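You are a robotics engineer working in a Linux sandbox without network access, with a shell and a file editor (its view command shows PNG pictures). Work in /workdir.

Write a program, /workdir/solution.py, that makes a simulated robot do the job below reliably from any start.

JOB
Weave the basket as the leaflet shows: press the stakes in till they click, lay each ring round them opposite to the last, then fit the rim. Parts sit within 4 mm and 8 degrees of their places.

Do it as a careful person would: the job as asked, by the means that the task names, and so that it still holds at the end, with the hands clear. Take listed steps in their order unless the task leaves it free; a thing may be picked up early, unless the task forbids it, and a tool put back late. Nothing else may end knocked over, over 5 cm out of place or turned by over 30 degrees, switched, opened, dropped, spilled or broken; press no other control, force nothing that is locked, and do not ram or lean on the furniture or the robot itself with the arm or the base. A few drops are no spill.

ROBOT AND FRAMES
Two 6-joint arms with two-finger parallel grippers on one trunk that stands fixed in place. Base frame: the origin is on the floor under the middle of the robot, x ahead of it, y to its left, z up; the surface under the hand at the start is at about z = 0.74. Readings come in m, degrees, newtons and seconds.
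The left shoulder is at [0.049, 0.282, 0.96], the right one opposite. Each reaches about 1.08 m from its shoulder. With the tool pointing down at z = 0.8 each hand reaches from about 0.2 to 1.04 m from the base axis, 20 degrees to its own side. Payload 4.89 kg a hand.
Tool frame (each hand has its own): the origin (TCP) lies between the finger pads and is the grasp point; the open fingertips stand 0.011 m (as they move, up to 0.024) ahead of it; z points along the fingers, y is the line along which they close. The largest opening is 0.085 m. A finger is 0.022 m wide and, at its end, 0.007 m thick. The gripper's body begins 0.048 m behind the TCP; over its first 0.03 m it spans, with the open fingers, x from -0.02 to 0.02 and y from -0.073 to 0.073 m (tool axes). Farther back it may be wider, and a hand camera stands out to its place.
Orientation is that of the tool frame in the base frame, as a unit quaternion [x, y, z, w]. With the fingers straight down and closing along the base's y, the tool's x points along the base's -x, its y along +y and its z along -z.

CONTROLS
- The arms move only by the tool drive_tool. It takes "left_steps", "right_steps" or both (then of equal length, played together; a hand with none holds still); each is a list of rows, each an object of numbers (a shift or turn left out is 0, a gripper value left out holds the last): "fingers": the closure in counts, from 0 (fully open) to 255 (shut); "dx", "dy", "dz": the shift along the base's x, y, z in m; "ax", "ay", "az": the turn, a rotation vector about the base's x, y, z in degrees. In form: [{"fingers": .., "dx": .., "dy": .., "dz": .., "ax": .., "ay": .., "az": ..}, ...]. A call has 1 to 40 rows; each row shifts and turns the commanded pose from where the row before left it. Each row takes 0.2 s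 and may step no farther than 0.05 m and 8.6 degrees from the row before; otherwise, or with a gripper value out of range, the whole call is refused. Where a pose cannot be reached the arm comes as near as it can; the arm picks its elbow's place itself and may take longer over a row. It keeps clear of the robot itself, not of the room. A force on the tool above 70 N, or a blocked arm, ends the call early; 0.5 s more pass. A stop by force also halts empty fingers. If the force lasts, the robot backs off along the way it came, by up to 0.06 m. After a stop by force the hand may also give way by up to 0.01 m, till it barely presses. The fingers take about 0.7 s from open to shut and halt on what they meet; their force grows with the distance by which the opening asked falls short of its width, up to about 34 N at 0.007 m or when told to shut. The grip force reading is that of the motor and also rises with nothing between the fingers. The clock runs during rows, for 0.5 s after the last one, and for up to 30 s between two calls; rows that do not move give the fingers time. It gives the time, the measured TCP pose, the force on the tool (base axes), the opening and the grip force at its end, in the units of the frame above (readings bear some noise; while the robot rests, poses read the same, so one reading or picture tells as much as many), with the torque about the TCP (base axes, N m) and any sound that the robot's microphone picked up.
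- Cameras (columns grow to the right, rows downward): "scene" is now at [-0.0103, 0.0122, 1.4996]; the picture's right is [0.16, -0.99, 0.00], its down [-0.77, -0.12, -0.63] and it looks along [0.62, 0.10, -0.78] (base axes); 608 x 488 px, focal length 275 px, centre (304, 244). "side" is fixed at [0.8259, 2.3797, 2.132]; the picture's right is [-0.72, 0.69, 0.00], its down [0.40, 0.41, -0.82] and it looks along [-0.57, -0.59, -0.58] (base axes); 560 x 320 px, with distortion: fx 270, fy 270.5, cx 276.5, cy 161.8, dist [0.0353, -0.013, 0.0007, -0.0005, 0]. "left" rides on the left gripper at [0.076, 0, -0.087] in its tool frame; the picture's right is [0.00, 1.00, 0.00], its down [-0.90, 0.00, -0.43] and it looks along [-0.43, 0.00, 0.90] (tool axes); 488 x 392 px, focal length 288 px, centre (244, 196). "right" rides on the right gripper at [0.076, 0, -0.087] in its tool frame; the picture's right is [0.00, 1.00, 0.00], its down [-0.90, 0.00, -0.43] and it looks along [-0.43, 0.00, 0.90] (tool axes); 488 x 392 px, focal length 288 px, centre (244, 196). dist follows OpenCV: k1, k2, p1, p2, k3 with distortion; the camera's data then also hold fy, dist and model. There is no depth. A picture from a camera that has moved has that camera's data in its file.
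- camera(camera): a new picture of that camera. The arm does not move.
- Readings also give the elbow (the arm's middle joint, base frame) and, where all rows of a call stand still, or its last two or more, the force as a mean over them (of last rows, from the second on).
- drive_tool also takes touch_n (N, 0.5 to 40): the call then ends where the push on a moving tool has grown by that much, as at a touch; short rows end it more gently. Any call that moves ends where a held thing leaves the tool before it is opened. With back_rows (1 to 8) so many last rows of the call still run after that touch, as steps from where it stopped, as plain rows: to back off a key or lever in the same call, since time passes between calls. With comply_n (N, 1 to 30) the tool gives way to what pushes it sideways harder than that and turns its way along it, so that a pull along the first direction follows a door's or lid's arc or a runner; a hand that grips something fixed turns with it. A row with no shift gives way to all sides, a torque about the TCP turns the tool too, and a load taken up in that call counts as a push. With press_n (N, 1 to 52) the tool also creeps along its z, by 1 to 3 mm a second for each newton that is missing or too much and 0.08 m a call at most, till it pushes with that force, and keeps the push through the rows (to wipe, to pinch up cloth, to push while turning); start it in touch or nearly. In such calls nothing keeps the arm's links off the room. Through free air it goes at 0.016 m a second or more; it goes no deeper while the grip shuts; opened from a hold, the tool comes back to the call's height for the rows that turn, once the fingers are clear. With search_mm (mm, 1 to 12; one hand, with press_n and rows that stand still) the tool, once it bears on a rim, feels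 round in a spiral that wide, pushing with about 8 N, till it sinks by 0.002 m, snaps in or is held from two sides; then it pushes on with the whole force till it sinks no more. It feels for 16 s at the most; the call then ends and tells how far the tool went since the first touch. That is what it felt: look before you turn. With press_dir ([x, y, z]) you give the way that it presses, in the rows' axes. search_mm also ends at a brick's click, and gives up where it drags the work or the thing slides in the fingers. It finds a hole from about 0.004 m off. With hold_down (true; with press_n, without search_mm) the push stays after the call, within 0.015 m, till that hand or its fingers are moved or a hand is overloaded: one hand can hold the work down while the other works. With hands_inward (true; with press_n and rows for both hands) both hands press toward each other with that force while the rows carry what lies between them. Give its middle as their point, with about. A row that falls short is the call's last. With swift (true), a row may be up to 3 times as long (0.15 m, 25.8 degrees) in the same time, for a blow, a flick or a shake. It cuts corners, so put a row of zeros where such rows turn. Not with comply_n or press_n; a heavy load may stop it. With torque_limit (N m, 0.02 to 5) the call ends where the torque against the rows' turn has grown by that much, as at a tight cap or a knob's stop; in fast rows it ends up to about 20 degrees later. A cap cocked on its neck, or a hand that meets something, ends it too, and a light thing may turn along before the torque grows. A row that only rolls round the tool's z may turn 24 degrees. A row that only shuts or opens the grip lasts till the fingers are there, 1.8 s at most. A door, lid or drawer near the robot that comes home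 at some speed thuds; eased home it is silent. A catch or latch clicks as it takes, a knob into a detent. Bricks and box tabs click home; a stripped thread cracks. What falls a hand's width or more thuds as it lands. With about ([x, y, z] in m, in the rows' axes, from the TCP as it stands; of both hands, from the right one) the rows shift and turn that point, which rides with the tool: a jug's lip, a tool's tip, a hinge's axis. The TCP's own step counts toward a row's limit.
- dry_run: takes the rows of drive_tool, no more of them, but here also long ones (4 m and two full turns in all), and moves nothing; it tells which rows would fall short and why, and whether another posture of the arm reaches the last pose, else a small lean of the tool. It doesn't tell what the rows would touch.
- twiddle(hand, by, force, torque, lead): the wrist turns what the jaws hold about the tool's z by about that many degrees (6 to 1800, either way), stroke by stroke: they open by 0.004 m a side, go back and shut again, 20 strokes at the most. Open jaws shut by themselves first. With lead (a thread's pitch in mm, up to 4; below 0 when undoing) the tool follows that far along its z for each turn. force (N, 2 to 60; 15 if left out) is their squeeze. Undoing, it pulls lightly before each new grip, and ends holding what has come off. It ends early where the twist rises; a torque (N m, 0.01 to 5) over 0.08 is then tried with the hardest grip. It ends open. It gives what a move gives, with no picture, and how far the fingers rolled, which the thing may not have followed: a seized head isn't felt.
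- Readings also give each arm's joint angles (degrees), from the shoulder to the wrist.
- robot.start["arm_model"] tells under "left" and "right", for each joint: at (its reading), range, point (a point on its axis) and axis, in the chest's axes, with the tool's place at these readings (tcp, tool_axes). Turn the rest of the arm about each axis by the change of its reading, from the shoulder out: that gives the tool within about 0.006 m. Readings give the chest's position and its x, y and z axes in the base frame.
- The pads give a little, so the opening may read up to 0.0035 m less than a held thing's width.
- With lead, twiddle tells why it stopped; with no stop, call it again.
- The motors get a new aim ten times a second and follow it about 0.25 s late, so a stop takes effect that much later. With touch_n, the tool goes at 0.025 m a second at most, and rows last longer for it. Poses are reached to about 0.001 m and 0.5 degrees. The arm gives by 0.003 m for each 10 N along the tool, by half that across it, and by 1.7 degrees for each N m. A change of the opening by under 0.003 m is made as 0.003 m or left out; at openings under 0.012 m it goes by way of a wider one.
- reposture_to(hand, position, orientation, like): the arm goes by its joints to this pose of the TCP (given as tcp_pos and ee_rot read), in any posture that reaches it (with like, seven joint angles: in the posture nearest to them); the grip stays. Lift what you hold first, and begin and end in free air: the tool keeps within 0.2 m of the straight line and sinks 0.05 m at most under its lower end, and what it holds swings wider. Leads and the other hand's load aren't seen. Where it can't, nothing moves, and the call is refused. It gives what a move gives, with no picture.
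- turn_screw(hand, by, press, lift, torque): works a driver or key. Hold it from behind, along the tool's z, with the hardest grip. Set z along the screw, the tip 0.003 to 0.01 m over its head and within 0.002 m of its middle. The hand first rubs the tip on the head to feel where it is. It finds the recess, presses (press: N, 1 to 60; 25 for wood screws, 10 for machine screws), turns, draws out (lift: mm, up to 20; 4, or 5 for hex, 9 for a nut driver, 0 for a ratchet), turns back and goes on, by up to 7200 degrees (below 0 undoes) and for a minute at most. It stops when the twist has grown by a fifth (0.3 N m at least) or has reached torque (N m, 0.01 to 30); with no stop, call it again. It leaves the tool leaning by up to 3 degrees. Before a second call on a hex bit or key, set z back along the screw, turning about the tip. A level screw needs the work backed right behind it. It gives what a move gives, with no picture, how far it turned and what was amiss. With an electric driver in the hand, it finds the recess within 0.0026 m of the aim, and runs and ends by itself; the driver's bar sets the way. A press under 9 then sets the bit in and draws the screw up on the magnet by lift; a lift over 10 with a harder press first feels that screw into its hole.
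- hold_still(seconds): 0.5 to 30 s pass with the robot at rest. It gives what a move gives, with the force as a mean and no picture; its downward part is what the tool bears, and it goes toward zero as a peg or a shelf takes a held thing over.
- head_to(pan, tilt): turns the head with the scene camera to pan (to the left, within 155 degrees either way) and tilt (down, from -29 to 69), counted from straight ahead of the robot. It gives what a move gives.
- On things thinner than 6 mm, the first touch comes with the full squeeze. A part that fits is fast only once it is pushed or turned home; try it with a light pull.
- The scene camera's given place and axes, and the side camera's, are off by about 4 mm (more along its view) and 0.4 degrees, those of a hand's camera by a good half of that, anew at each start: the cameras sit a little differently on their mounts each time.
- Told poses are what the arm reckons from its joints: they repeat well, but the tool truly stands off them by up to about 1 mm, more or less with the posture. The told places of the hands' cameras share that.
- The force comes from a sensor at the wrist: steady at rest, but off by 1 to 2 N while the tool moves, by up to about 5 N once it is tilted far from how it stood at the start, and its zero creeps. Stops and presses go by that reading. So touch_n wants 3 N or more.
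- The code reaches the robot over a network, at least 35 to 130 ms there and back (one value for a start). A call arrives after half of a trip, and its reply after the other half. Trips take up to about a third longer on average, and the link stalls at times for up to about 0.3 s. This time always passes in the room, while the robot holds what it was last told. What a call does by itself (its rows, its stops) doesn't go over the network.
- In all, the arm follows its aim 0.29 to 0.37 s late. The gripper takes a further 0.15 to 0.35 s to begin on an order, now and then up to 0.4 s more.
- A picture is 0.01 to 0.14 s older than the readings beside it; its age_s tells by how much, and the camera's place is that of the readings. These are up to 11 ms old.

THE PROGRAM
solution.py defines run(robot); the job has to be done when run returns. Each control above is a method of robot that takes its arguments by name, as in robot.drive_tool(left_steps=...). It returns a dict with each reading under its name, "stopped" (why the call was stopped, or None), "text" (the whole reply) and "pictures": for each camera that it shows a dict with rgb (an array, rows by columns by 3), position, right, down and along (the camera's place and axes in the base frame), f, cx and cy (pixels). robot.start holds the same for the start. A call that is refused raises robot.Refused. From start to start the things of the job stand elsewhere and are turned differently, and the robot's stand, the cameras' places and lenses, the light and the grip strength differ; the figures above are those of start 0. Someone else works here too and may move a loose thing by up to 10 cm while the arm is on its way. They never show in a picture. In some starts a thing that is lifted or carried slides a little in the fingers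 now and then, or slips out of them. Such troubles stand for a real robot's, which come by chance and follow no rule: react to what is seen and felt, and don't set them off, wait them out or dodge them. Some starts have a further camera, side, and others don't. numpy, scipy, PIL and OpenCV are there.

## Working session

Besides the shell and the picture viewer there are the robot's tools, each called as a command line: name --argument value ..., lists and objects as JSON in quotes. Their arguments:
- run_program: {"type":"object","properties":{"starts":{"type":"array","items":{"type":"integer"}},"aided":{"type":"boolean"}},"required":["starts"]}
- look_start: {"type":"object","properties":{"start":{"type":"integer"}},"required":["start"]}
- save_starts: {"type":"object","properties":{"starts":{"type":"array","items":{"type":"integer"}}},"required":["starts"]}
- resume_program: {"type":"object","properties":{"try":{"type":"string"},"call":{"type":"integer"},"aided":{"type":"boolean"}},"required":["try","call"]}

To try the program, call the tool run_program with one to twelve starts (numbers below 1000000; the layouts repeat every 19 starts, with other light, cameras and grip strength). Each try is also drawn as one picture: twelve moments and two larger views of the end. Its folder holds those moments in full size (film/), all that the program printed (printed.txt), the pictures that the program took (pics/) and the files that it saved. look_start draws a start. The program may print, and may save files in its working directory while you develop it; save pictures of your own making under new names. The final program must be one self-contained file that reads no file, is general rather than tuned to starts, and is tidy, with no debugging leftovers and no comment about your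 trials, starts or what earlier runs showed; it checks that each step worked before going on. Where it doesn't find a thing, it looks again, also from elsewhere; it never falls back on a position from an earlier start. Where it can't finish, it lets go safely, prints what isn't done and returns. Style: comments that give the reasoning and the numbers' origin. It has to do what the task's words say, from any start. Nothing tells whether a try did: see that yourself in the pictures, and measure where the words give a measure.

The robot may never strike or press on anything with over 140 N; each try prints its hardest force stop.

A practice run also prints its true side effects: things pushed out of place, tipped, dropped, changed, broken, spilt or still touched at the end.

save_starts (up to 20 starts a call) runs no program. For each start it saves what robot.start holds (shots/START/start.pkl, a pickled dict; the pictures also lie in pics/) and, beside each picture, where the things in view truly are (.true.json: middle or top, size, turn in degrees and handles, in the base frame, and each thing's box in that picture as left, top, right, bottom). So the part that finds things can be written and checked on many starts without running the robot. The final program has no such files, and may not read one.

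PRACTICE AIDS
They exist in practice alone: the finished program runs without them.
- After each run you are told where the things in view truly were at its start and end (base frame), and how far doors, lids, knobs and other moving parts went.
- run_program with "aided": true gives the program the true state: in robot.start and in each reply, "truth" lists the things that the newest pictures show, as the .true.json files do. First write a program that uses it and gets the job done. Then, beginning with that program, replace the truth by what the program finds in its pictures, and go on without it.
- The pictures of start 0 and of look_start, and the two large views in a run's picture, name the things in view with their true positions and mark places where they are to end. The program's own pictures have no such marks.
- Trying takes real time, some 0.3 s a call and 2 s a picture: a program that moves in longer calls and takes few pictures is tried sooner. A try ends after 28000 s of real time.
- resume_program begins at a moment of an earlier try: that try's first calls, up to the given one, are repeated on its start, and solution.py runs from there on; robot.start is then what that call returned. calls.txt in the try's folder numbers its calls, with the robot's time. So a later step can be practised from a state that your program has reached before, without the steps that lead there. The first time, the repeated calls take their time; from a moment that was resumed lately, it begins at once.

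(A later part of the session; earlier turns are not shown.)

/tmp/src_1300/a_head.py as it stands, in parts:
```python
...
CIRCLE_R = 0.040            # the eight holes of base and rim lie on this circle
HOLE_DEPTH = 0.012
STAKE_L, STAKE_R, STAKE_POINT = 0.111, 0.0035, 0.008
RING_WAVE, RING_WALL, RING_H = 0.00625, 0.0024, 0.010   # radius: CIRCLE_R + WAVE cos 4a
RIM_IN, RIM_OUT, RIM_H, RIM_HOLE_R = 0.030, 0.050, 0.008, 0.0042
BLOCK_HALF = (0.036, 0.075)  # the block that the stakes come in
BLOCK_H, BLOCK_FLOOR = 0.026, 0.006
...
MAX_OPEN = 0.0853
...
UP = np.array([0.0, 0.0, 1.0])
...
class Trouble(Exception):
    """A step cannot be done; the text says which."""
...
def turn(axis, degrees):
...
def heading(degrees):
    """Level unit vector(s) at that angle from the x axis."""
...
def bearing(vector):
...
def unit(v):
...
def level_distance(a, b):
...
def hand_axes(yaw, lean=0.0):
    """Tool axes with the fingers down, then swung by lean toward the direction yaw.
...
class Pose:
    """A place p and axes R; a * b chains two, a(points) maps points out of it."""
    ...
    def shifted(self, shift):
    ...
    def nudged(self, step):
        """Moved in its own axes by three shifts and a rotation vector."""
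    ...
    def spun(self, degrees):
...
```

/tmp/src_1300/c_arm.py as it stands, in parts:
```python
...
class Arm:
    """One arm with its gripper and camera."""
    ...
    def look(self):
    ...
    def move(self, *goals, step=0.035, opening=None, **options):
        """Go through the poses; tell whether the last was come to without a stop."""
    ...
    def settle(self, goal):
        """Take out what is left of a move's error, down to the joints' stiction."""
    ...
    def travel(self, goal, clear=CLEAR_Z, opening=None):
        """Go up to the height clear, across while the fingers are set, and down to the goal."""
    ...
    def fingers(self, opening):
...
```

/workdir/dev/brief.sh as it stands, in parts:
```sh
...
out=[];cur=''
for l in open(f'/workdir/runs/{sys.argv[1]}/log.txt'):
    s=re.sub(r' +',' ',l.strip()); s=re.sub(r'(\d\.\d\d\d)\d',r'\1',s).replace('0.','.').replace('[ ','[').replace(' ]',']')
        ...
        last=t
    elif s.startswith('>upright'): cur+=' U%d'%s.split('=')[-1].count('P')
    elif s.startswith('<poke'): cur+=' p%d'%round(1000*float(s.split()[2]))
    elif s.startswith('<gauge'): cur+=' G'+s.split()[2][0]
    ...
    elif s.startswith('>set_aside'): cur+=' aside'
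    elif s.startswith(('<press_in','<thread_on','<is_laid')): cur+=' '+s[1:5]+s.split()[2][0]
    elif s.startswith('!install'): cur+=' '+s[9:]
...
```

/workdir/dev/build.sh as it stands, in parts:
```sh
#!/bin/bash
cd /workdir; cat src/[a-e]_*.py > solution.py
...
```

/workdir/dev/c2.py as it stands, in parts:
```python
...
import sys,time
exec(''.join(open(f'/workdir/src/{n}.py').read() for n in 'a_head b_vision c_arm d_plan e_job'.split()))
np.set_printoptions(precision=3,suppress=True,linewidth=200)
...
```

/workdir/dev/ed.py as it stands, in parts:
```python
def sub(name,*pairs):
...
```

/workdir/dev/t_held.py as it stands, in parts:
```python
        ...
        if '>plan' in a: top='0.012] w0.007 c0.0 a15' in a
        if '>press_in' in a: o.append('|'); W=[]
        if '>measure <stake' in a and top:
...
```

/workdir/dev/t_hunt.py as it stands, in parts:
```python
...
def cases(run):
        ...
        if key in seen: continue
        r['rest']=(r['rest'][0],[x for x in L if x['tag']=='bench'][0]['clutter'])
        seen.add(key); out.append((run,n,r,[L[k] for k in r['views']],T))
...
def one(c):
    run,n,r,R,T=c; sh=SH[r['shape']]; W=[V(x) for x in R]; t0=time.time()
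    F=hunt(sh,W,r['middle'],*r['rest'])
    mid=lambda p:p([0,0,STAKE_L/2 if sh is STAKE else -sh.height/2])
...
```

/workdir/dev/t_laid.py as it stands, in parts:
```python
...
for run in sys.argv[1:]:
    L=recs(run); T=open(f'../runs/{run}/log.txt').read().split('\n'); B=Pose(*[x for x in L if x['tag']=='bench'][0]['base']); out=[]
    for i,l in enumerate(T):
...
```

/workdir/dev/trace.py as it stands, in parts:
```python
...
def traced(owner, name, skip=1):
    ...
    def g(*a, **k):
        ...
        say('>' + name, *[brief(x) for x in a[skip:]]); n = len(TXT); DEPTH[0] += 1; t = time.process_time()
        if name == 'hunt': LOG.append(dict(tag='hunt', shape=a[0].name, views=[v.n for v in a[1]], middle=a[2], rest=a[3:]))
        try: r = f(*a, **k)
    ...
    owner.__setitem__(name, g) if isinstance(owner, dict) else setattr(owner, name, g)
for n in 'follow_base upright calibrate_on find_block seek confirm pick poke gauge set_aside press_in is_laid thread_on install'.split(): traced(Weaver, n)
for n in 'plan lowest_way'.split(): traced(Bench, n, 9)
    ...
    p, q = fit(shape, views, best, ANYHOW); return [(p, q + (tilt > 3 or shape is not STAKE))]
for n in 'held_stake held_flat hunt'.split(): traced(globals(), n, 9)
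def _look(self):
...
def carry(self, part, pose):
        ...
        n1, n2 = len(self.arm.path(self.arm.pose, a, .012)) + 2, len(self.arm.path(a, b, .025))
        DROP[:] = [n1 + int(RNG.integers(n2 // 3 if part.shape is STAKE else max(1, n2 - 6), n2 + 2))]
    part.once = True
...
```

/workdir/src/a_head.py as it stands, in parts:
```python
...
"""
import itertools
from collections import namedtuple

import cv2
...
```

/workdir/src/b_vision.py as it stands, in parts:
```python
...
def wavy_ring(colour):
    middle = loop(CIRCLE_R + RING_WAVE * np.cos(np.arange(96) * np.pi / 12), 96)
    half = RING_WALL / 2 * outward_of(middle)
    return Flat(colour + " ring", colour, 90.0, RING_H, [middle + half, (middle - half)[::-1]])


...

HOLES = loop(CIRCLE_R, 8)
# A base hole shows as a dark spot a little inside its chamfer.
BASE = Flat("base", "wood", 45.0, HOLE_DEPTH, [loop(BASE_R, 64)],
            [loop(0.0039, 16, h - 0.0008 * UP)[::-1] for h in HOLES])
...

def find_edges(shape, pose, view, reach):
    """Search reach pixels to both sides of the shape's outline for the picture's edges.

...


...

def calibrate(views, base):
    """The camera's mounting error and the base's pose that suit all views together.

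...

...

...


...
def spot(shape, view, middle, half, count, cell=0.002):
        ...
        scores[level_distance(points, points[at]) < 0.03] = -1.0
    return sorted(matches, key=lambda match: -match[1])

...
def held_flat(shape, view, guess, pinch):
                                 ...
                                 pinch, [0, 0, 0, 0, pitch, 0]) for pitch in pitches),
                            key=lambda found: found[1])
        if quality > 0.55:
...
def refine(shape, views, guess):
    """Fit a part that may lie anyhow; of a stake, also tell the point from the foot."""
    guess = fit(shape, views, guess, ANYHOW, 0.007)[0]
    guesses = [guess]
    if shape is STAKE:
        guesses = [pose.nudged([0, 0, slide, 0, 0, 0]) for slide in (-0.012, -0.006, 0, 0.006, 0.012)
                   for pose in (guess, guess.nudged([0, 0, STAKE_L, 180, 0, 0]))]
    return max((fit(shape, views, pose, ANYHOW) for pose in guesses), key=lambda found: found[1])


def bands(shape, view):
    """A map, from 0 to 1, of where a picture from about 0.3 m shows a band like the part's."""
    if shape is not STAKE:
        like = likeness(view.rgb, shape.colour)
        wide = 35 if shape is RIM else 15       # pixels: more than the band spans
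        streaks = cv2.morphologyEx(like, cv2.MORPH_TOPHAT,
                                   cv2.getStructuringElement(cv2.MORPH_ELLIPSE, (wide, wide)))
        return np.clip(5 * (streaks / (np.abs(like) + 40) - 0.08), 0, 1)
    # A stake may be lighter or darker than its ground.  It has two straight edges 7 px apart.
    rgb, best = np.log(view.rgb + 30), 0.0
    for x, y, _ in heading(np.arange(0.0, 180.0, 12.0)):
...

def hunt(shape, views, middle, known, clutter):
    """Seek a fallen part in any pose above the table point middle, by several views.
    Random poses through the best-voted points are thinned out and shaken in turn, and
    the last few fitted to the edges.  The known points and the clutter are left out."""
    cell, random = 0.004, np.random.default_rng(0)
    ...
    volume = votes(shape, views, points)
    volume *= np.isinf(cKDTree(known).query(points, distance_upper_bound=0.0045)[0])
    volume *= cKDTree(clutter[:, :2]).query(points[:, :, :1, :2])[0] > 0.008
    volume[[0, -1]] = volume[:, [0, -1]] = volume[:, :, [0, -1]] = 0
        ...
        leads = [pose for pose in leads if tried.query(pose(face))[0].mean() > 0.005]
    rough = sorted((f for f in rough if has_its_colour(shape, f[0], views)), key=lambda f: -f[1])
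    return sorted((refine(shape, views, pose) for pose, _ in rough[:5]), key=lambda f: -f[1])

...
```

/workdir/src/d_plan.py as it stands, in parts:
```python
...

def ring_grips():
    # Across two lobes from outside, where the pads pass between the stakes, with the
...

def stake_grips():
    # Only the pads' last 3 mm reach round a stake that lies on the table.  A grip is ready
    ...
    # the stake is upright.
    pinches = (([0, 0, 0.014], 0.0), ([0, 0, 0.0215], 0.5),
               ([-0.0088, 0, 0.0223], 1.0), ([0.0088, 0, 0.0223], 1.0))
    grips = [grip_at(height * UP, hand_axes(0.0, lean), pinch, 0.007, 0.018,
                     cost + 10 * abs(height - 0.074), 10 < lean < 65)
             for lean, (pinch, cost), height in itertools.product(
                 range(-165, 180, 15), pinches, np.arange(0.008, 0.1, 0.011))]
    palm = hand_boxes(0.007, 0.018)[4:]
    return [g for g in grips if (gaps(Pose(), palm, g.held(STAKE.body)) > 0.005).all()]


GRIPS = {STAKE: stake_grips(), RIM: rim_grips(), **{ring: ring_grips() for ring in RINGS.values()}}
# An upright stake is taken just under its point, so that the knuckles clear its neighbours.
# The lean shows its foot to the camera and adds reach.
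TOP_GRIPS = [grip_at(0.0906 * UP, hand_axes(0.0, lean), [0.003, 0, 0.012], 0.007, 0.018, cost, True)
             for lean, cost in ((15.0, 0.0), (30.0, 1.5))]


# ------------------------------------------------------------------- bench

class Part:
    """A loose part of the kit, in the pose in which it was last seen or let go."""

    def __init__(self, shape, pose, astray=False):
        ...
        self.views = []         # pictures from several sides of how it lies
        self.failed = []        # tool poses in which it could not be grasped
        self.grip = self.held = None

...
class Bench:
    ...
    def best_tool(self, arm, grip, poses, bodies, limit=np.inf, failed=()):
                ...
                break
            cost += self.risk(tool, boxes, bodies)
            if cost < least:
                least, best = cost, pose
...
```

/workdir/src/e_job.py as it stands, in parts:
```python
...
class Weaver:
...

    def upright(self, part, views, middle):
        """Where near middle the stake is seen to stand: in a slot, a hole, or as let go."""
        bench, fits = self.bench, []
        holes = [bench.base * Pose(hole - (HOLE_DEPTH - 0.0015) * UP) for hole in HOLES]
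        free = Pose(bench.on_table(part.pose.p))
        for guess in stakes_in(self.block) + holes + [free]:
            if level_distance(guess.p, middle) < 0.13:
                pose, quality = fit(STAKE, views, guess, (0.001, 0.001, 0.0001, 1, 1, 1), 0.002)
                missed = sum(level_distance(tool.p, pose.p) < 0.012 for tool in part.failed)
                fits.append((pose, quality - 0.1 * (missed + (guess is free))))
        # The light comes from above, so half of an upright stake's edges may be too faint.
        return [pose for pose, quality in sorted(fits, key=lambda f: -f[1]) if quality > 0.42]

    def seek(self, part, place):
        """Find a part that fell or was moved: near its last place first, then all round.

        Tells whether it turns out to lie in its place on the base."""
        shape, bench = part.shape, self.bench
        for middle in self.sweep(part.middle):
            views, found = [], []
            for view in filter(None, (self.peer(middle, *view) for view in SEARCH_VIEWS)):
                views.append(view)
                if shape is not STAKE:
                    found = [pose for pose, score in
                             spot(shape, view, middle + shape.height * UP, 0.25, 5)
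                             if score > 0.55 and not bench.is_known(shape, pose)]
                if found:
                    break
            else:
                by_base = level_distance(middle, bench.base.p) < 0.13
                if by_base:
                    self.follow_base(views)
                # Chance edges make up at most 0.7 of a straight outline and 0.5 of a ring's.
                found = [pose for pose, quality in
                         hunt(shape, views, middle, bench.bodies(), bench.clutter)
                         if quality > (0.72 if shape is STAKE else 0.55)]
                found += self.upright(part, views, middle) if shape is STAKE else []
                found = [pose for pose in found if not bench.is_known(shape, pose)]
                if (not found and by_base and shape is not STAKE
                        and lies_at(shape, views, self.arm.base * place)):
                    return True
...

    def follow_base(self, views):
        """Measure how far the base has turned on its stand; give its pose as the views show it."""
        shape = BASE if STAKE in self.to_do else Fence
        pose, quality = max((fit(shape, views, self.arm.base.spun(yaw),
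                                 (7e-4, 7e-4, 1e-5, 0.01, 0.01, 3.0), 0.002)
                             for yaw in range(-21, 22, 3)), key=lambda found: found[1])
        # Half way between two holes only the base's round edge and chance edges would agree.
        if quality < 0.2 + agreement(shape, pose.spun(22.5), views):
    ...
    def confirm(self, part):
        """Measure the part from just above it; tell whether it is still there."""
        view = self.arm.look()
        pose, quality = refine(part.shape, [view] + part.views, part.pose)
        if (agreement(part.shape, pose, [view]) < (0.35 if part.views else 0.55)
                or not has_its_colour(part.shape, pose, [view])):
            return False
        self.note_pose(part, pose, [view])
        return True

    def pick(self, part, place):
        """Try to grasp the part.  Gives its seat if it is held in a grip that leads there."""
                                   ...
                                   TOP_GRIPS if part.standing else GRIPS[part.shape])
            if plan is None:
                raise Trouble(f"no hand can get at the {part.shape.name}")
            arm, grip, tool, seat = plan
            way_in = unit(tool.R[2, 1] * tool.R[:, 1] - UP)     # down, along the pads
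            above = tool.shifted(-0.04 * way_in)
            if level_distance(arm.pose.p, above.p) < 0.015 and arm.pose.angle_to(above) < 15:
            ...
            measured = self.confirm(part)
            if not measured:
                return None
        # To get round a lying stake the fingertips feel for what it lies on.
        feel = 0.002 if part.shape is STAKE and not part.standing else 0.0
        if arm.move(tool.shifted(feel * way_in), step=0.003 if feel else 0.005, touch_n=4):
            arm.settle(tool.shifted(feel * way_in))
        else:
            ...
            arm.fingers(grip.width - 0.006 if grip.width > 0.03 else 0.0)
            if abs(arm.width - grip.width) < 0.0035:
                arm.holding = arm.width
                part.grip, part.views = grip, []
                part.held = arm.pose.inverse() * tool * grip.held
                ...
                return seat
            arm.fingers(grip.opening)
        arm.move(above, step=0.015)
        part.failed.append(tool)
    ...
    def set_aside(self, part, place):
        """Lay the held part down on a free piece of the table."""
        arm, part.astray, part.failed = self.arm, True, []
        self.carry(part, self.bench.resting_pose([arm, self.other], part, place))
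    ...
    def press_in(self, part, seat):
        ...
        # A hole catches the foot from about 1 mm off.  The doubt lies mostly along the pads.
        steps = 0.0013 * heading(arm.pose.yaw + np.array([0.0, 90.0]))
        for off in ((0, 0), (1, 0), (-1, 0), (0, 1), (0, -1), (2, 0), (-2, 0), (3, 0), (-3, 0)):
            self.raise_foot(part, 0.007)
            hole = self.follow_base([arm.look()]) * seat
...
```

View /workdir/v/m.png

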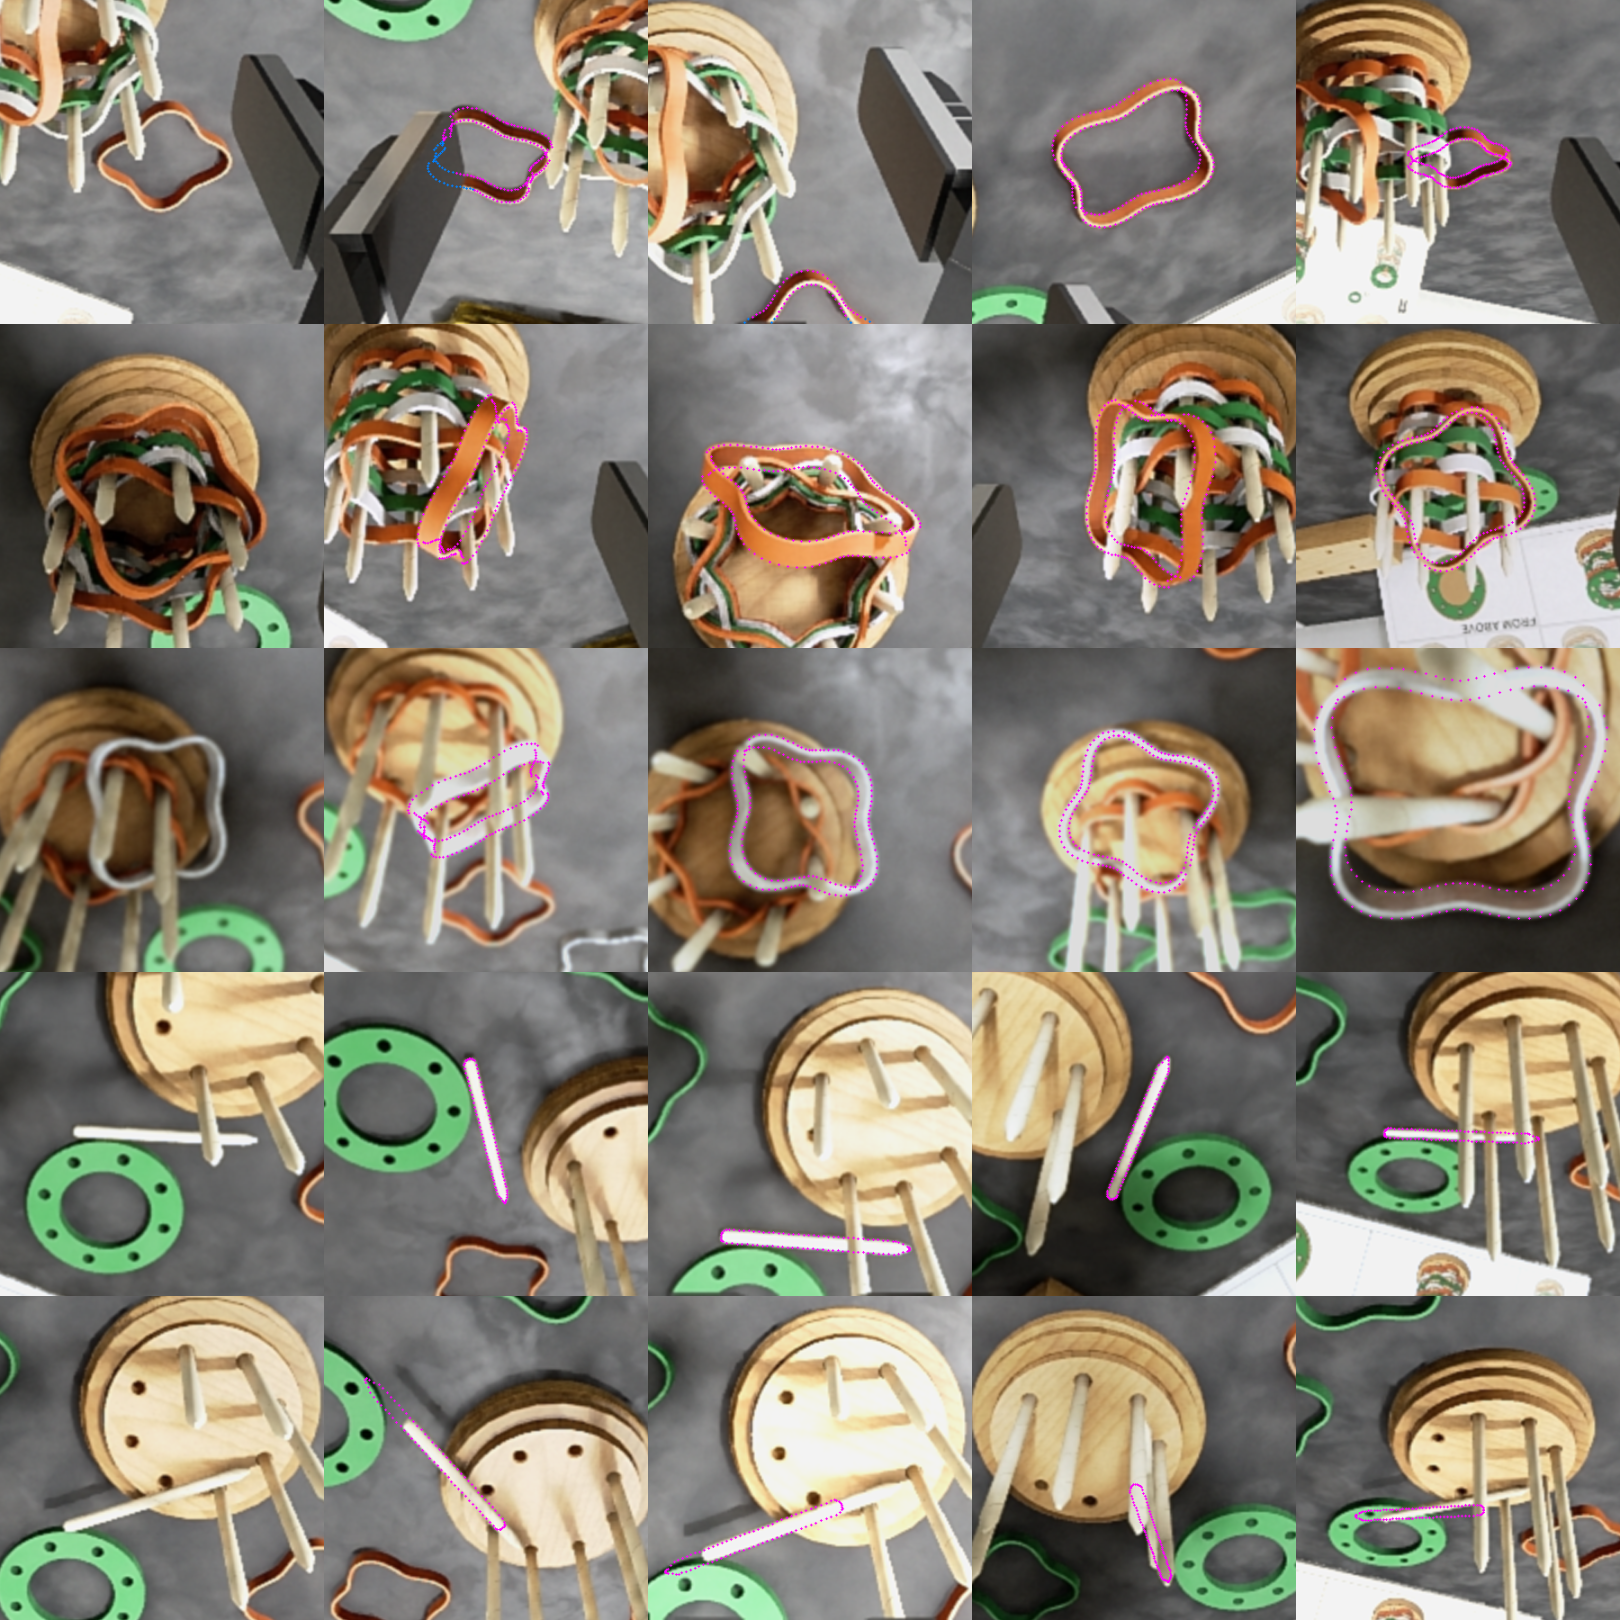

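```bash
cd /workdir
PYTHONPATH=dev python - <<'E'
from ed import sub
sub('b_vision','''    guess = fit(shape, views, guess, ANYHOW, 0.007)[0]
    guesses = [guess]
    if shape is STAKE:
        guesses = [pose.nudged([0, 0, slide, 0, 0, 0]) for slide in (-0.012, -0.006, 0, 0.006, 0.012)
                   for pose in (guess, guess.nudged([0, 0, STAKE_L, 180, 0, 0]))]
    return max((fit(shape, views, pose, ANYHOW) for pose in guesses), key=lambda found: found[1])
''','''    if shape is not STAKE:
        return best_fit(shape, views, [guess, fit(shape, views, guess, ANYHOW, 0.007)[0]], ANYHOW)
    # A stake's long sides fit wherever it is slid to, so its ends have to be tried out.
    pose, _ = best_fit(shape, views, [guess.nudged([0, 0, 0.007 * step, 0, 0, 0])
                                      for step in range(-5, 6)], ANYHOW)
    return best_fit(shape, views, [pose.nudged([0, 0, slide + flip * STAKE_L, flip * 180, 0, 0])
                                   for slide in (-0.005, 0, 0.005) for flip in (0, 1)], ANYHOW)
''',
'''def calibrate(views''','''def best_fit(shape, views, guesses, spread, reach=0.004):
    return max((fit(shape, views, guess, spread, reach) for guess in guesses), key=BY_QUALITY)


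def calibrate(views''',
'''def find_edges(''','''BY_QUALITY = operator.itemgetter(1)     # finds are pairs of a pose and a number from 0 to 1


def find_edges(''',
'''                            key=lambda found: found[1])''','''                            key=BY_QUALITY)''',
'sorted(matches, key=lambda match: -match[1])','sorted(matches, key=BY_QUALITY, reverse=True)',
'''    rough = sorted((f for f in rough if has_its_colour(shape, f[0], views)), key=lambda f: -f[1])
    return sorted((refine(shape, views, pose) for pose, _ in rough[:5]), key=lambda f: -f[1])''',
'''    rough = [pose for pose, _ in sorted(rough, key=BY_QUALITY, reverse=True)
             if has_its_colour(shape, pose, views) and not bench.is_known(shape, pose)]
    return sorted((refine(shape, views, pose) for pose in rough[:5]), key=BY_QUALITY, reverse=True)''',
'def hunt(shape, views, middle, known, clutter):','def hunt(shape, views, middle, bench):',
'The known points and the clutter are left out.','What the bench already knows is left out.',
'cKDTree(known)','cKDTree(bench.bodies())','cKDTree(clutter[:, :2])','cKDTree(bench.clutter[:, :2])')
sub('a_head','import itertools\n','import itertools\nimport operator\n')
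s=open('src/d_plan.py').read()
a=s.index('def ring_grips('); b=s.index('def stake_grips(')
s=s[:a]+'''def pinches(line, count, breadth, height):
    """Grips on a band, at the first points of its middle line, that get it out of a corner.

    Rolled ones are for a part that hangs askew on the stakes; they reach 4 mm deeper."""
    grips = []
    for (point, out), side, roll, lean in itertools.product(
            zip(line[:count], outward_of(line)), (90, -90), range(-90, 91, 30), (0, 35, -35)):
        axes = turn("z", bearing(out) + side) @ turn("x", roll) @ hand_axes(0.0, lean)
        width = np.abs(heading(float(roll))) @ [breadth, height, 0]
        pinch = [-0.007 * np.sign(lean), 0, 0.0165 if roll else 0.0205]
        grips.append(grip_at(point - 0.003 * UP, axes, pinch, width, width + 0.014,
                             abs(lean) / 70 + abs(roll) / 90, False))
    return grips


def ring_grips():
    # Across two lobes from outside, where the pads pass between the stakes, with the
    # fingertips 2.5 mm off the table.  Flat pads find the curved wall about 5 mm broad.
    return [grip_at(0.0215 * heading(45.0) - 0.0035 * UP, hand_axes(45.0), [0, 0, 0.010],
                    0.076, MAX_OPEN, 0.0, True)] + pinches(RING_LINE[::4], 6, 0.005, RING_H)


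def rim_grips():
    # On the band between two holes, the fingertips 1.5 mm above its underside.
    return [grip_at(0.039 * heading(22.5) - 0.003 * UP, hand_axes(22.5 + side), [0, 0, 0.0207],
                    0.0216, 0.036, 0.0, True)
            for side in (90, -90)] + pinches(loop(0.039, 24), 3, 0.0216, RIM_H)


'''+s[b:]
open('src/d_plan.py','w').write(s)
sub('b_vision','''    middle = loop(CIRCLE_R + RING_WAVE * np.cos(np.arange(96) * np.pi / 12), 96)
    half = RING_WALL / 2 * outward_of(middle)
    return Flat(colour + " ring", colour, 90.0, RING_H, [middle + half, (middle - half)[::-1]])''',
'''    half = RING_WALL / 2 * outward_of(RING_LINE)
    return Flat(colour + " ring", colour, 90.0, RING_H,
                [RING_LINE + half, (RING_LINE - half)[::-1]])''',
'HOLES = loop(CIRCLE_R, 8)\n','HOLES = loop(CIRCLE_R, 8)\nRING_LINE = loop(CIRCLE_R + RING_WAVE * np.cos(np.arange(96) * np.pi / 12), 96)\n')
sub('d_plan','**{ring: ring_grips() for ring in RINGS.values()}}','**dict.fromkeys(RINGS.values(), ring_grips())}',
'''             for lean, cost in ((15.0, 0.0), (30.0, 1.5))]
''','''             for lean, cost in ((15.0, 0.0), (30.0, 1.5))]
# Not grips, but planned like them: shut fingertips set down just off either end of a stake.
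SHOVES = [grip_at(height * UP, turn("y", 90.0) @ hand_axes(yaw, lean),
                  [-0.009 * np.sign(lean), 0, 0.024], 0.0, 0.0, abs(lean) / 60, False)
          for height, yaw, lean in itertools.product(
              (-0.018, STAKE_L + 0.018), range(0, 360, 45), (0, 35, -35))]
''')
sub('e_job','''                found = [pose for pose, quality in
                         hunt(shape, views, middle, bench.bodies(), bench.clutter)
''','''                found = [pose for pose, quality in hunt(shape, views, middle, bench)
''',
'''        pose, quality = max((fit(shape, views, self.arm.base.spun(yaw),
                                 (7e-4, 7e-4, 1e-5, 0.01, 0.01, 3.0), 0.002)
                             for yaw in range(-21, 22, 3)), key=lambda found: found[1])
''','''        guesses = [self.arm.base.spun(yaw) for yaw in range(-21, 22, 3)]
        pose, quality = best_fit(shape, views, guesses, (7e-4, 7e-4, 1e-5, 0.01, 0.01, 3.0), 0.002)
''',
'sorted(fits, key=lambda f: -f[1]) if quality > 0.42]','sorted(fits, key=BY_QUALITY, reverse=True)\n                if quality > 0.42]',
'''        view = self.arm.look()
        pose, quality = refine(part.shape, [view] + part.views, part.pose)
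        if (agreement(part.shape, pose, [view]) < (0.35 if part.views else 0.55)
                or not has_its_colour(part.shape, pose, [view])):
            return False
''','''        shape, view = part.shape, self.arm.look()
        pose, _ = refine(shape, [view] + part.views, part.pose)
        # The arm errs by up to 1 mm between postures; only this last one counts for the grasp.
        pose, quality = fit(shape, [view], pose, (5e-4, 5e-4, 1e-4, 0.01, 0.01, 1.0), 0.003,
                            Pose(Part(shape, pose).middle))
        if quality < (0.35 if part.views else 0.55) or not has_its_colour(shape, pose, [view]):
            return False
''',
'''            if plan is None:
                raise Trouble(f"no hand can get at the {part.shape.name}")
''','''            if plan is None:
                return self.shove(part, place)
''',
'''            if abs(arm.width - grip.width) < 0.0035:''','''            # A band that is pinched askew may twist till it lies flat between the pads.
            if (grip.width - 0.0035 if grip.ready else 0.0015) < arm.width < grip.width + 0.004:''',
'''    def pick(self, part, place):''','''    def shove(self, part, place):
        """Push a stake that is hemmed in on its sides along its length, out into the open."""
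        plan = part.shape is STAKE and self.bench.plan([self.arm, self.other], part, place, SHOVES)
        if not plan:
            raise Trouble(f"no hand can get at the {part.shape.name}")
        arm = self.use(plan.arm)
        arm.travel(plan.tool.shifted(0.04 * UP), opening=0.0)
        if arm.move(plan.tool, step=0.004, touch_n=4):
            onward = heading(bearing(part.middle - plan.tool(plan.grip.pinch.p)))
            arm.move(plan.tool.shifted(0.05 * onward), step=0.004, touch_n=4)
        part.failed.append(plan.tool)

    def pick(self, part, place):''')
sub('/workdir/dev/trace.py',"rest=a[3:]))","rest=(a[3].bodies(), np.float32(a[3].clutter))))","'follow_base upright","'shove follow_base upright")
sub('/workdir/dev/brief.sh',"    elif s.startswith('>upright'): cur+=' U%d'%s.split('=')[-1].count('P')\n","    elif s.startswith('>shove'): cur+=' SHOVE'\n")
open('dev/c2.py','a').write('''
def bench_at(L,n):
    b=[x for x in L if x['tag']=='bench'][0]; B=Bench(Pose(*b['base'])); B.add_fixed(Pose(*b['block']),rectangle(*BLOCK_HALF),BLOCK_H); B.clutter=b['clutter']
    B.parts=[Part(SH[s],Pose(p,R),a) for s,p,R,a in L[n]['parts']]; return B
''')
for f in ('t_hunt','t_last'):
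    s=open(f'dev/{f}.py').read()
    s=s.replace("r['rest']=(r['rest'][0],[x for x in L if x['tag']=='bench'][0]['clutter'])","r['rest']=[[x for x in L if x['tag']=='bench'][0],L[r['views'][0]]]")
    s=s.replace("*r['rest'])","bench_at(r['rest'],1))" if f=='t_hunt' else "bench_at(L,r['views'][0]))"); open(f'dev/{f}.py','w').write(s)
E
cd dev; head -20 t_planner.py; OMP_NUM_THREADS=1 python t_hunt.py '011*' '012*' | cut -c1-120 | grep -v "\[([012], [789][0-9])"
```

```text
import pickle,time,sys
exec(''.join(open(f'/workdir/src/{n}.py').read() for n in 'a_head b_vision c_arm d_plan e_job'.split()))
np.set_printoptions(precision=3,suppress=True,linewidth=200)
class Rb: start=pickle.load(open('/workdir/shots/0/start.pkl','rb'))
for B in ([.605,.117,.768],[.755,.167,.768],[.755,.017,.768]):
    arms=[Arm(Rb,'left'),Arm(Rb,'right')]; base=Pose(B)
    for a in arms: a.base=base
    b=Bench(base); K=base.shifted([.175,-.215,-.002]); b.add_fixed(K,rectangle(*BLOCK_HALF),BLOCK_H)
    b.parts=[Part(STAKE,p) for p in stakes_in(K)]
    st=sorted(b.parts,key=lambda p:level_distance(p.middle,base.p)); holes=sorted(HOLES,key=lambda h:-level_distance(base(h),K.p))
    T=b.on_table(B)
    extra=[(Part(STAKE,STAKE.lying(T+[-.1,-.1,0],y)),Pose(holes[-1]-.012*UP)) for y in (0.,100.)]
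    jobs=[(p,Pose(h-.012*UP)) for p,h in zip(st,holes)]
    jobs=jobs[:7]+extra+jobs[7:]+[(Part(RINGS['white'],RINGS['white'].lying(T+[.103,.271,0],8.)),Pose(.03*UP)),(Part(RINGS['green'],RINGS['white'].lying(T+[.055,-.139,0],38.)),Pose(.04*UP).spun(45)),(Part(RIM,RIM.lying(T+[.155,0,0],10.)),Pose(.088*UP))]
    for p,pl in jobs:
        t=time.time()
        try: arm,g,tool,seat=b.plan(arms,p,pl)
        except Trouble as e: print(e); continue
        t=time.time()-t
        if seat is None: print(p.shape.name,'aside'); continue
/011_start1 34 [(0, 0)] [(127, 63), (43, 55), (68, 53)]
/011_start5 71 [(1, 0)] [(10, 69), (10, 69), (16, 68)]
/012_start7 44 [(11, 90)] [(12, 65), (35, 60), (85, 54)]
16 negatives [(96, 'rt8', 82), (95, 't13', 67), (94, 'rt8', 75), (92, 't13', 73), (91, 't13', 93), (89, 'rt7', 64), (68,
```

```bash
cd /workdir/dev; cat > t_poke.py <<'E'
from c2 import *
import re
vec=lambda s:np.array(s.split(),float)
for run in sys.argv[1:]:
  for d in sorted(glob.glob('../runs/'+run)):
    T=open(d+'/log.txt').read().split('\n'); pk=[]; g=''
    for i,l in enumerate(T):
        if '>plan = (' in l and l.startswith('    >plan'): g=re.search(r'\((\w).*(a\d+ h\S+)',l); g=g[1]+g[2]
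        if '>press_in' in l: pk=[]; look=None
        if 'look ' in l and pk==[]: look=int(l.split()[-1])
        if '>poke' in l: m=re.search(r'> P\[(.*?)\] y(\S+)',l); seat=vec(m[1]); yaw=float(m[2])
        if '<poke' in l:
            m=re.search(r'\} \[(.*?)\]',T[i-1]); pk.append((seat,vec(m[1]),float(l.split()[2]),l.startswith('      <')))
        if '<press_in' in l:
            P=[p for p in pk if not p[3]]
            if len(P)>1:
                R=turn('z',yaw); print(d[-7:],g,'look',look,l.split()[2][0],' '.join(f"{(1000*(p[1]-P[0][1])@R)[:2].round(1)}d{1000*p[2]:.0f}".replace('[ ','[') for p in P[1:]),'hole moved',(1000*(P[1][0]-P[0][0])@R)[:2].round(1))
E
python t_poke.py '011*' '012*'
```

```text
_start1 ra30 h0.091 look 35 T [0.5 0.2]d12 hole moved [ 0.3 -0.1]
start13 ra60 h0.041 look 24 T [0.3 0.7]d-0 [-2.1  0.7]d12 hole moved [1.  0.2]
start13 ra60 h0.063 look 39 T [1.  0.1]d0 [-1.9  0.5]d1 [0.5 1. ]d1 [-0.9 -1.5]d12 hole moved [ 1.3 -0.2]
start13 ra60 h0.041 look 75 F [0.3 0.5]d0 [-1.6  0.8]d-0 [-0.5  1.3]d-0 [-0.3 -0.6]d0 [1.8 0.1]d0 [-3.3  0.8]d0 [3.1 1.3]d0 [-4.5  0.5]d0 hole moved [0.2 0.2]
start13 ra60 h0.074 look 95 T [1.3 -0.1]d0 [-1.6  0. ]d11 hole moved [ 0.7 -0.3]
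start14 ra15 h0.091 look 39 T [1.2 0.4]d11 hole moved [ 0.1 -0.1]
_start7 ra15 h0.091 look 17 T [0.9 -0.9]d10 hole moved [-0.1  0. ]
_start7 ra30 h0.091 look 22 T [-0.  -0.9]d12 hole moved [-0.1  0. ]
_start7 ra60 h0.052 look 66 T [1.2 -0.3]d0 [-2.5  0.4]d0 [-1.1  1.8]d0 [-1.6 -1.3]d12 hole moved [0.5 0.6]
_start8 la15 h0.091 look 16 T [-0.4 -0.7]d12 hole moved [ 0.1 -0.2]
_start8 la15 h0.091 look 53 T [0.4 -0.6]d11 hole moved [-0.1 -0. ]
```

```bash
cd /workdir && PYTHONPATH=dev python - <<'E'
from ed import sub
s=open('src/e_job.py').read()
a=s.index('    def upright('); b=s.index('    def follow_base(')
s=s[:a]+'''    def upright(self, part, views, middle):
        """Fits of a stake standing near middle: in a slot, in a hole, or where it was let go."""
        bench, free = self.bench, Pose(self.bench.on_table(part.pose.p))
        # One that has not clicked stands 1.5 mm high in its hole.
        holes = [bench.base * Pose(hole - (HOLE_DEPTH - 0.0015) * UP) for hole in HOLES]
        for guess in stakes_in(self.block) + holes + [free]:
            if level_distance(guess.p, middle) < 0.13:
                pose, quality = fit(STAKE, views, guess, (0.001, 0.001, 0.0001, 1, 1, 1), 0.002)
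                # In light from above, about a quarter of its edges are too faint to show.
                yield pose, quality + (0.12 if guess is free else 0.24)

    def sightings(self, part, views, middle):
        """The poses in which the views may show the part, the likeliest first."""
        bench, shape, margins = self.bench, part.shape, []
        finds = hunt(shape, views, middle, bench)
        if shape is STAKE:
            finds += self.upright(part, views, middle)
        for pose, quality in finds:
            # Chance edges make up to 0.7 of an outline.  Next to base and block less must do,
            # as stakes hide some of it there; and there a vain grasp harms nothing.
            at = Part(shape, pose).middle
            near = min(level_distance(at, thing.p) for thing in (bench.base, self.block)) < 0.1
            missed = sum(np.linalg.norm(at - miss) < 0.02 for miss in part.missed)
            margins.append((pose, quality - (0.58 if near else 0.75) - 0.06 * missed))
        return [pose for pose, margin in sorted(margins, key=BY_QUALITY, reverse=True)
                if margin > 0 and not bench.is_known(shape, pose)]

    def seek(self, part, place):
        """Find a part that fell or was moved: near its last place first, then all round.

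        Tells whether it turns out to lie in its place on the base."""
        shape, bench = part.shape, self.bench
        for middle in self.sweep(part.middle):
            views, found = [], []
            for view in filter(None, (self.peer(middle, *view) for view in SEARCH_VIEWS)):
                views.append(view)
                if shape is not STAKE:      # one picture is enough for what lies flat
                    found = [pose for pose, score in
                             spot(shape, view, middle + shape.height * UP, 0.25, 5)
                             if score > 0.55 and not bench.is_known(shape, pose)]
                if found and not part.missed:
                    break
            else:
                if level_distance(middle, bench.base.p) < 0.13:
                    self.follow_base(views)
                    if shape is not STAKE and lies_at(shape, views, self.arm.base * place):
                        return True
                found = self.sightings(part, views, middle) + found
            if found:
                self.note_pose(part, found[0], views)
                part.views = views
                bench.sift_clutter()
                return False
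        raise Trouble(f"the {shape.name} is not to be found")

'''+s[b:]
open('src/e_job.py','w').write(s)
sub('e_job','''            if not measured:
                return None''','''            if not measured:
                part.missed += [part.middle] if part.views else []
                return None''',
'''            arm.fingers(grip.opening)
        arm.move(above''','''            part.missed += [part.middle] if arm.width < 0.0015 else []
            arm.fingers(grip.opening)
        arm.move(above''',
'''        steps = 0.0013 * heading(arm.pose.yaw + np.array([0.0, 90.0]))
        for off in ((0, 0), (1, 0), (-1, 0), (0, 1), (0, -1), (2, 0), (-2, 0), (3, 0), (-3, 0)):
''','''        steps = 0.0012 * heading(arm.pose.yaw + np.array([0.0, 90.0]))
        for off in sorted(itertools.product(range(-3, 4), (-1, 0, 1)), key=np.linalg.norm)[:17]:
''')
sub('d_plan','''        self.failed = []        # tool poses in which it could not be grasped
''','''        self.missed = []        # points at which it seemed to lie, but did not
        self.failed = []        # tool poses in which it could not be grasped
''')
sub('e_job','''        arm, part.astray, part.failed = self.arm, True, []''','''        arm, part.astray = self.arm, True''',
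'part.grip, part.views = grip, []','part.grip, part.views, part.missed, part.failed = grip, [], [], []')
sub('/workdir/dev/trace.py',"follow_base upright","follow_base sightings")
sub('/workdir/dev/trace.py',"'held_stake held_flat hunt'","'held_stake held_flat hunt lies_at'")
E
cd dev; cat > t_plan2.py <<'E'
from c2 import *
class Rb: start=pickle.load(open('/workdir/shots/0/start.pkl','rb'))
for run in sys.argv[1:]:
    L=recs(run); r=[x for x in L if x['tag']=='hunt'][-1]; W=[V(L[k]) for k in r['views']]; sh=SH[r['shape']]; b=bench_at(L,r['views'][0])
    p=Part(sh,sh.righted(hunt(sh,W,r['middle'],b)[0][0])); arms=[Arm(Rb,'left'),Arm(Rb,'right')]
    for a in arms: a.base=b.base
    n=sum(1 for q in b.parts if q.shape is not STAKE and level_distance(q.middle,b.base.p)<.005 and not q.astray)
    if sh is not STAKE: print('lies_at',fit(sh,W,b.base*Pose((n+1)*.01*UP).spun(45*n),(0.002, 0.002, 0.003, 2, 2, 2),.002)[1])
    for G in [GRIPS[sh]]+[SHOVES]*(sh is STAKE):
        t=time.time(); pl=b.plan(arms,p,Pose(),G); t=time.time()-t
        print(run,p.middle,round(p.pose.tilt),len(G),f'{t:.1f}s',pl and (pl.arm.side,pl.tool(pl.grip.pinch.p),round(pl.tool.tilt),pl.tool.R[2,1].round(2),round(pl.grip.width,4),pl.grip.cost,gaps(pl.tool,hand_boxes(pl.grip.width,pl.grip.opening),b.bodies()).min(1)))
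E
python t_plan2.py 012_start7 012_start8 012_start13 012_start14
```

```text
lies_at 0.3662210292748714
012_start7 [ 0.761 -0.015  0.825] 53 253 0.2s ('left', array([0.752, 0.013, 0.857]), 154, np.float64(-0.18), np.float64(0.0112), 0.6666666666666666, array([0.01 , 0.005, 0.011, 0.03 , 0.04 , 0.072, 0.088]))
lies_at 0.38302532806891726
012_start8 [0.629 0.188 0.833] 56 253 0.2s ('left', array([0.646, 0.165, 0.87 ]), 172, np.float64(0.07), np.float64(0.0112), 0.6666666666666666, array([0.007, 0.007, 0.03 , 0.051, 0.063, 0.096, 0.112]))
lies_at 0.24469452980410056
012_start13 [0.658 0.106 0.79 ] 35 253 0.1s ('left', array([0.669, 0.12 , 0.777]), 145, np.float64(-0.35), 0.076, 0.0, array([0.005, 0.009, 0.017, 0.032, 0.023, 0.023, 0.04 ]))
012_start14 [0.845 0.025 0.744] 90 753 1.0s None
012_start14 [0.845 0.025 0.744] 90 48 0.1s ('left', array([0.812, 0.093, 0.744]), 165, np.float64(-0.19), 0.0, 0.0, array([0.016, 0.012, 0.022, 0.014, 0.025, 0.054, 0.035]))
```

```bash
cd /workdir && PYTHONPATH=dev python - <<'E'
from ed import sub
sub('d_plan','''    grips = [grip_at(height * UP, hand_axes(0.0, lean), pinch, 0.007, 0.018,
                     cost + 10 * abs(height - 0.074), 10 < lean < 65)
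             for lean, (pinch, cost), height in itertools.product(
                 range(-165, 180, 15), pinches, np.arange(0.008, 0.1, 0.011))]
    palm = hand_boxes(0.007, 0.018)[4:]
    return [g for g in grips if (gaps(Pose(), palm, g.held(STAKE.body)) > 0.005).all()]


GRIPS = {STAKE: stake_grips(), RIM: rim_grips(), **dict.fromkeys(RINGS.values(), ring_grips())}
''','''    return [grip_at(height * UP, hand_axes(0.0, lean), pinch, 0.007, 0.018,
                    cost + 10 * abs(height - 0.074), 10 < lean < 65)
            for lean, (pinch, cost), height in itertools.product(
                range(-165, 180, 15), on_pads, np.arange(0.008, 0.1, 0.011))]


def roomy(shape, grips):
    """The grips in which the rest of the part stays clear of the links and the palm."""
    return [grip for grip in grips if 0.005 < gaps(
        Pose(), hand_boxes(grip.width, grip.opening)[3:], grip.held(shape.body)).min()]


GRIPS = {STAKE: roomy(STAKE, stake_grips()), RIM: roomy(RIM, rim_grips()),
         **{ring: roomy(ring, ring_grips()) for ring in RINGS.values()}}
''','''    pinches = (([0, 0, 0.014], 0.0),''','''    on_pads = (([0, 0, 0.014], 0.0),''',
'''def pinches(line''','''def way_in(tool):
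    """The steepest way down along the pads."""
    return unit(tool.R[2, 1] * tool.R[:, 1] - UP)


def pinches(line''',
'''            cost += self.risk(tool, boxes, bodies)
            if cost < least:''','''            cost += self.risk(tool, boxes, bodies)
            if cost < least and self.risk(tool.shifted(-0.04 * way_in(tool)), boxes, bodies) < np.inf:''')
sub('e_job','''            way_in = unit(tool.R[2, 1] * tool.R[:, 1] - UP)     # down, along the pads
            above = tool.shifted(-0.04 * way_in)''','''            above = tool.shifted(-0.04 * way_in(tool))''',
'''        if arm.move(tool.shifted(feel * way_in), step=0.003 if feel else 0.005, touch_n=4):
            arm.settle(tool.shifted(feel * way_in))''','''        lowest = tool.shifted(feel * way_in(tool))
        if arm.move(lowest, step=0.003 if feel else 0.005, touch_n=4):
            arm.settle(lowest)''')
sub('/workdir/dev/trace.py',"max(1, n2 - 6), n2 + 2","max(1, n2 - 3), n2 + 2")
E
dev/build.sh dev "dict(stake=.15,ring=.6,rim=1,oracle=1,budget=800)"
```

```text
Traceback (most recent call last):
  File "<string>", line 1, in <module>
    import time;t=time.time();exec(open('solution.py').read());print('ok',len(GRIPS[STAKE]),round(time.time()-t,1))
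                              ~~~~^^^^^^^^^^^^^^^^^^^^^^^^^^^^
  File "<string>", line 900, in <module>
  File "<string>", line 897, in roomy
    return umr_minimum(a, axis, None, out, keepdims, initial, where)
ValueError: zero-size array to reduction operation minimum which has no identity
```

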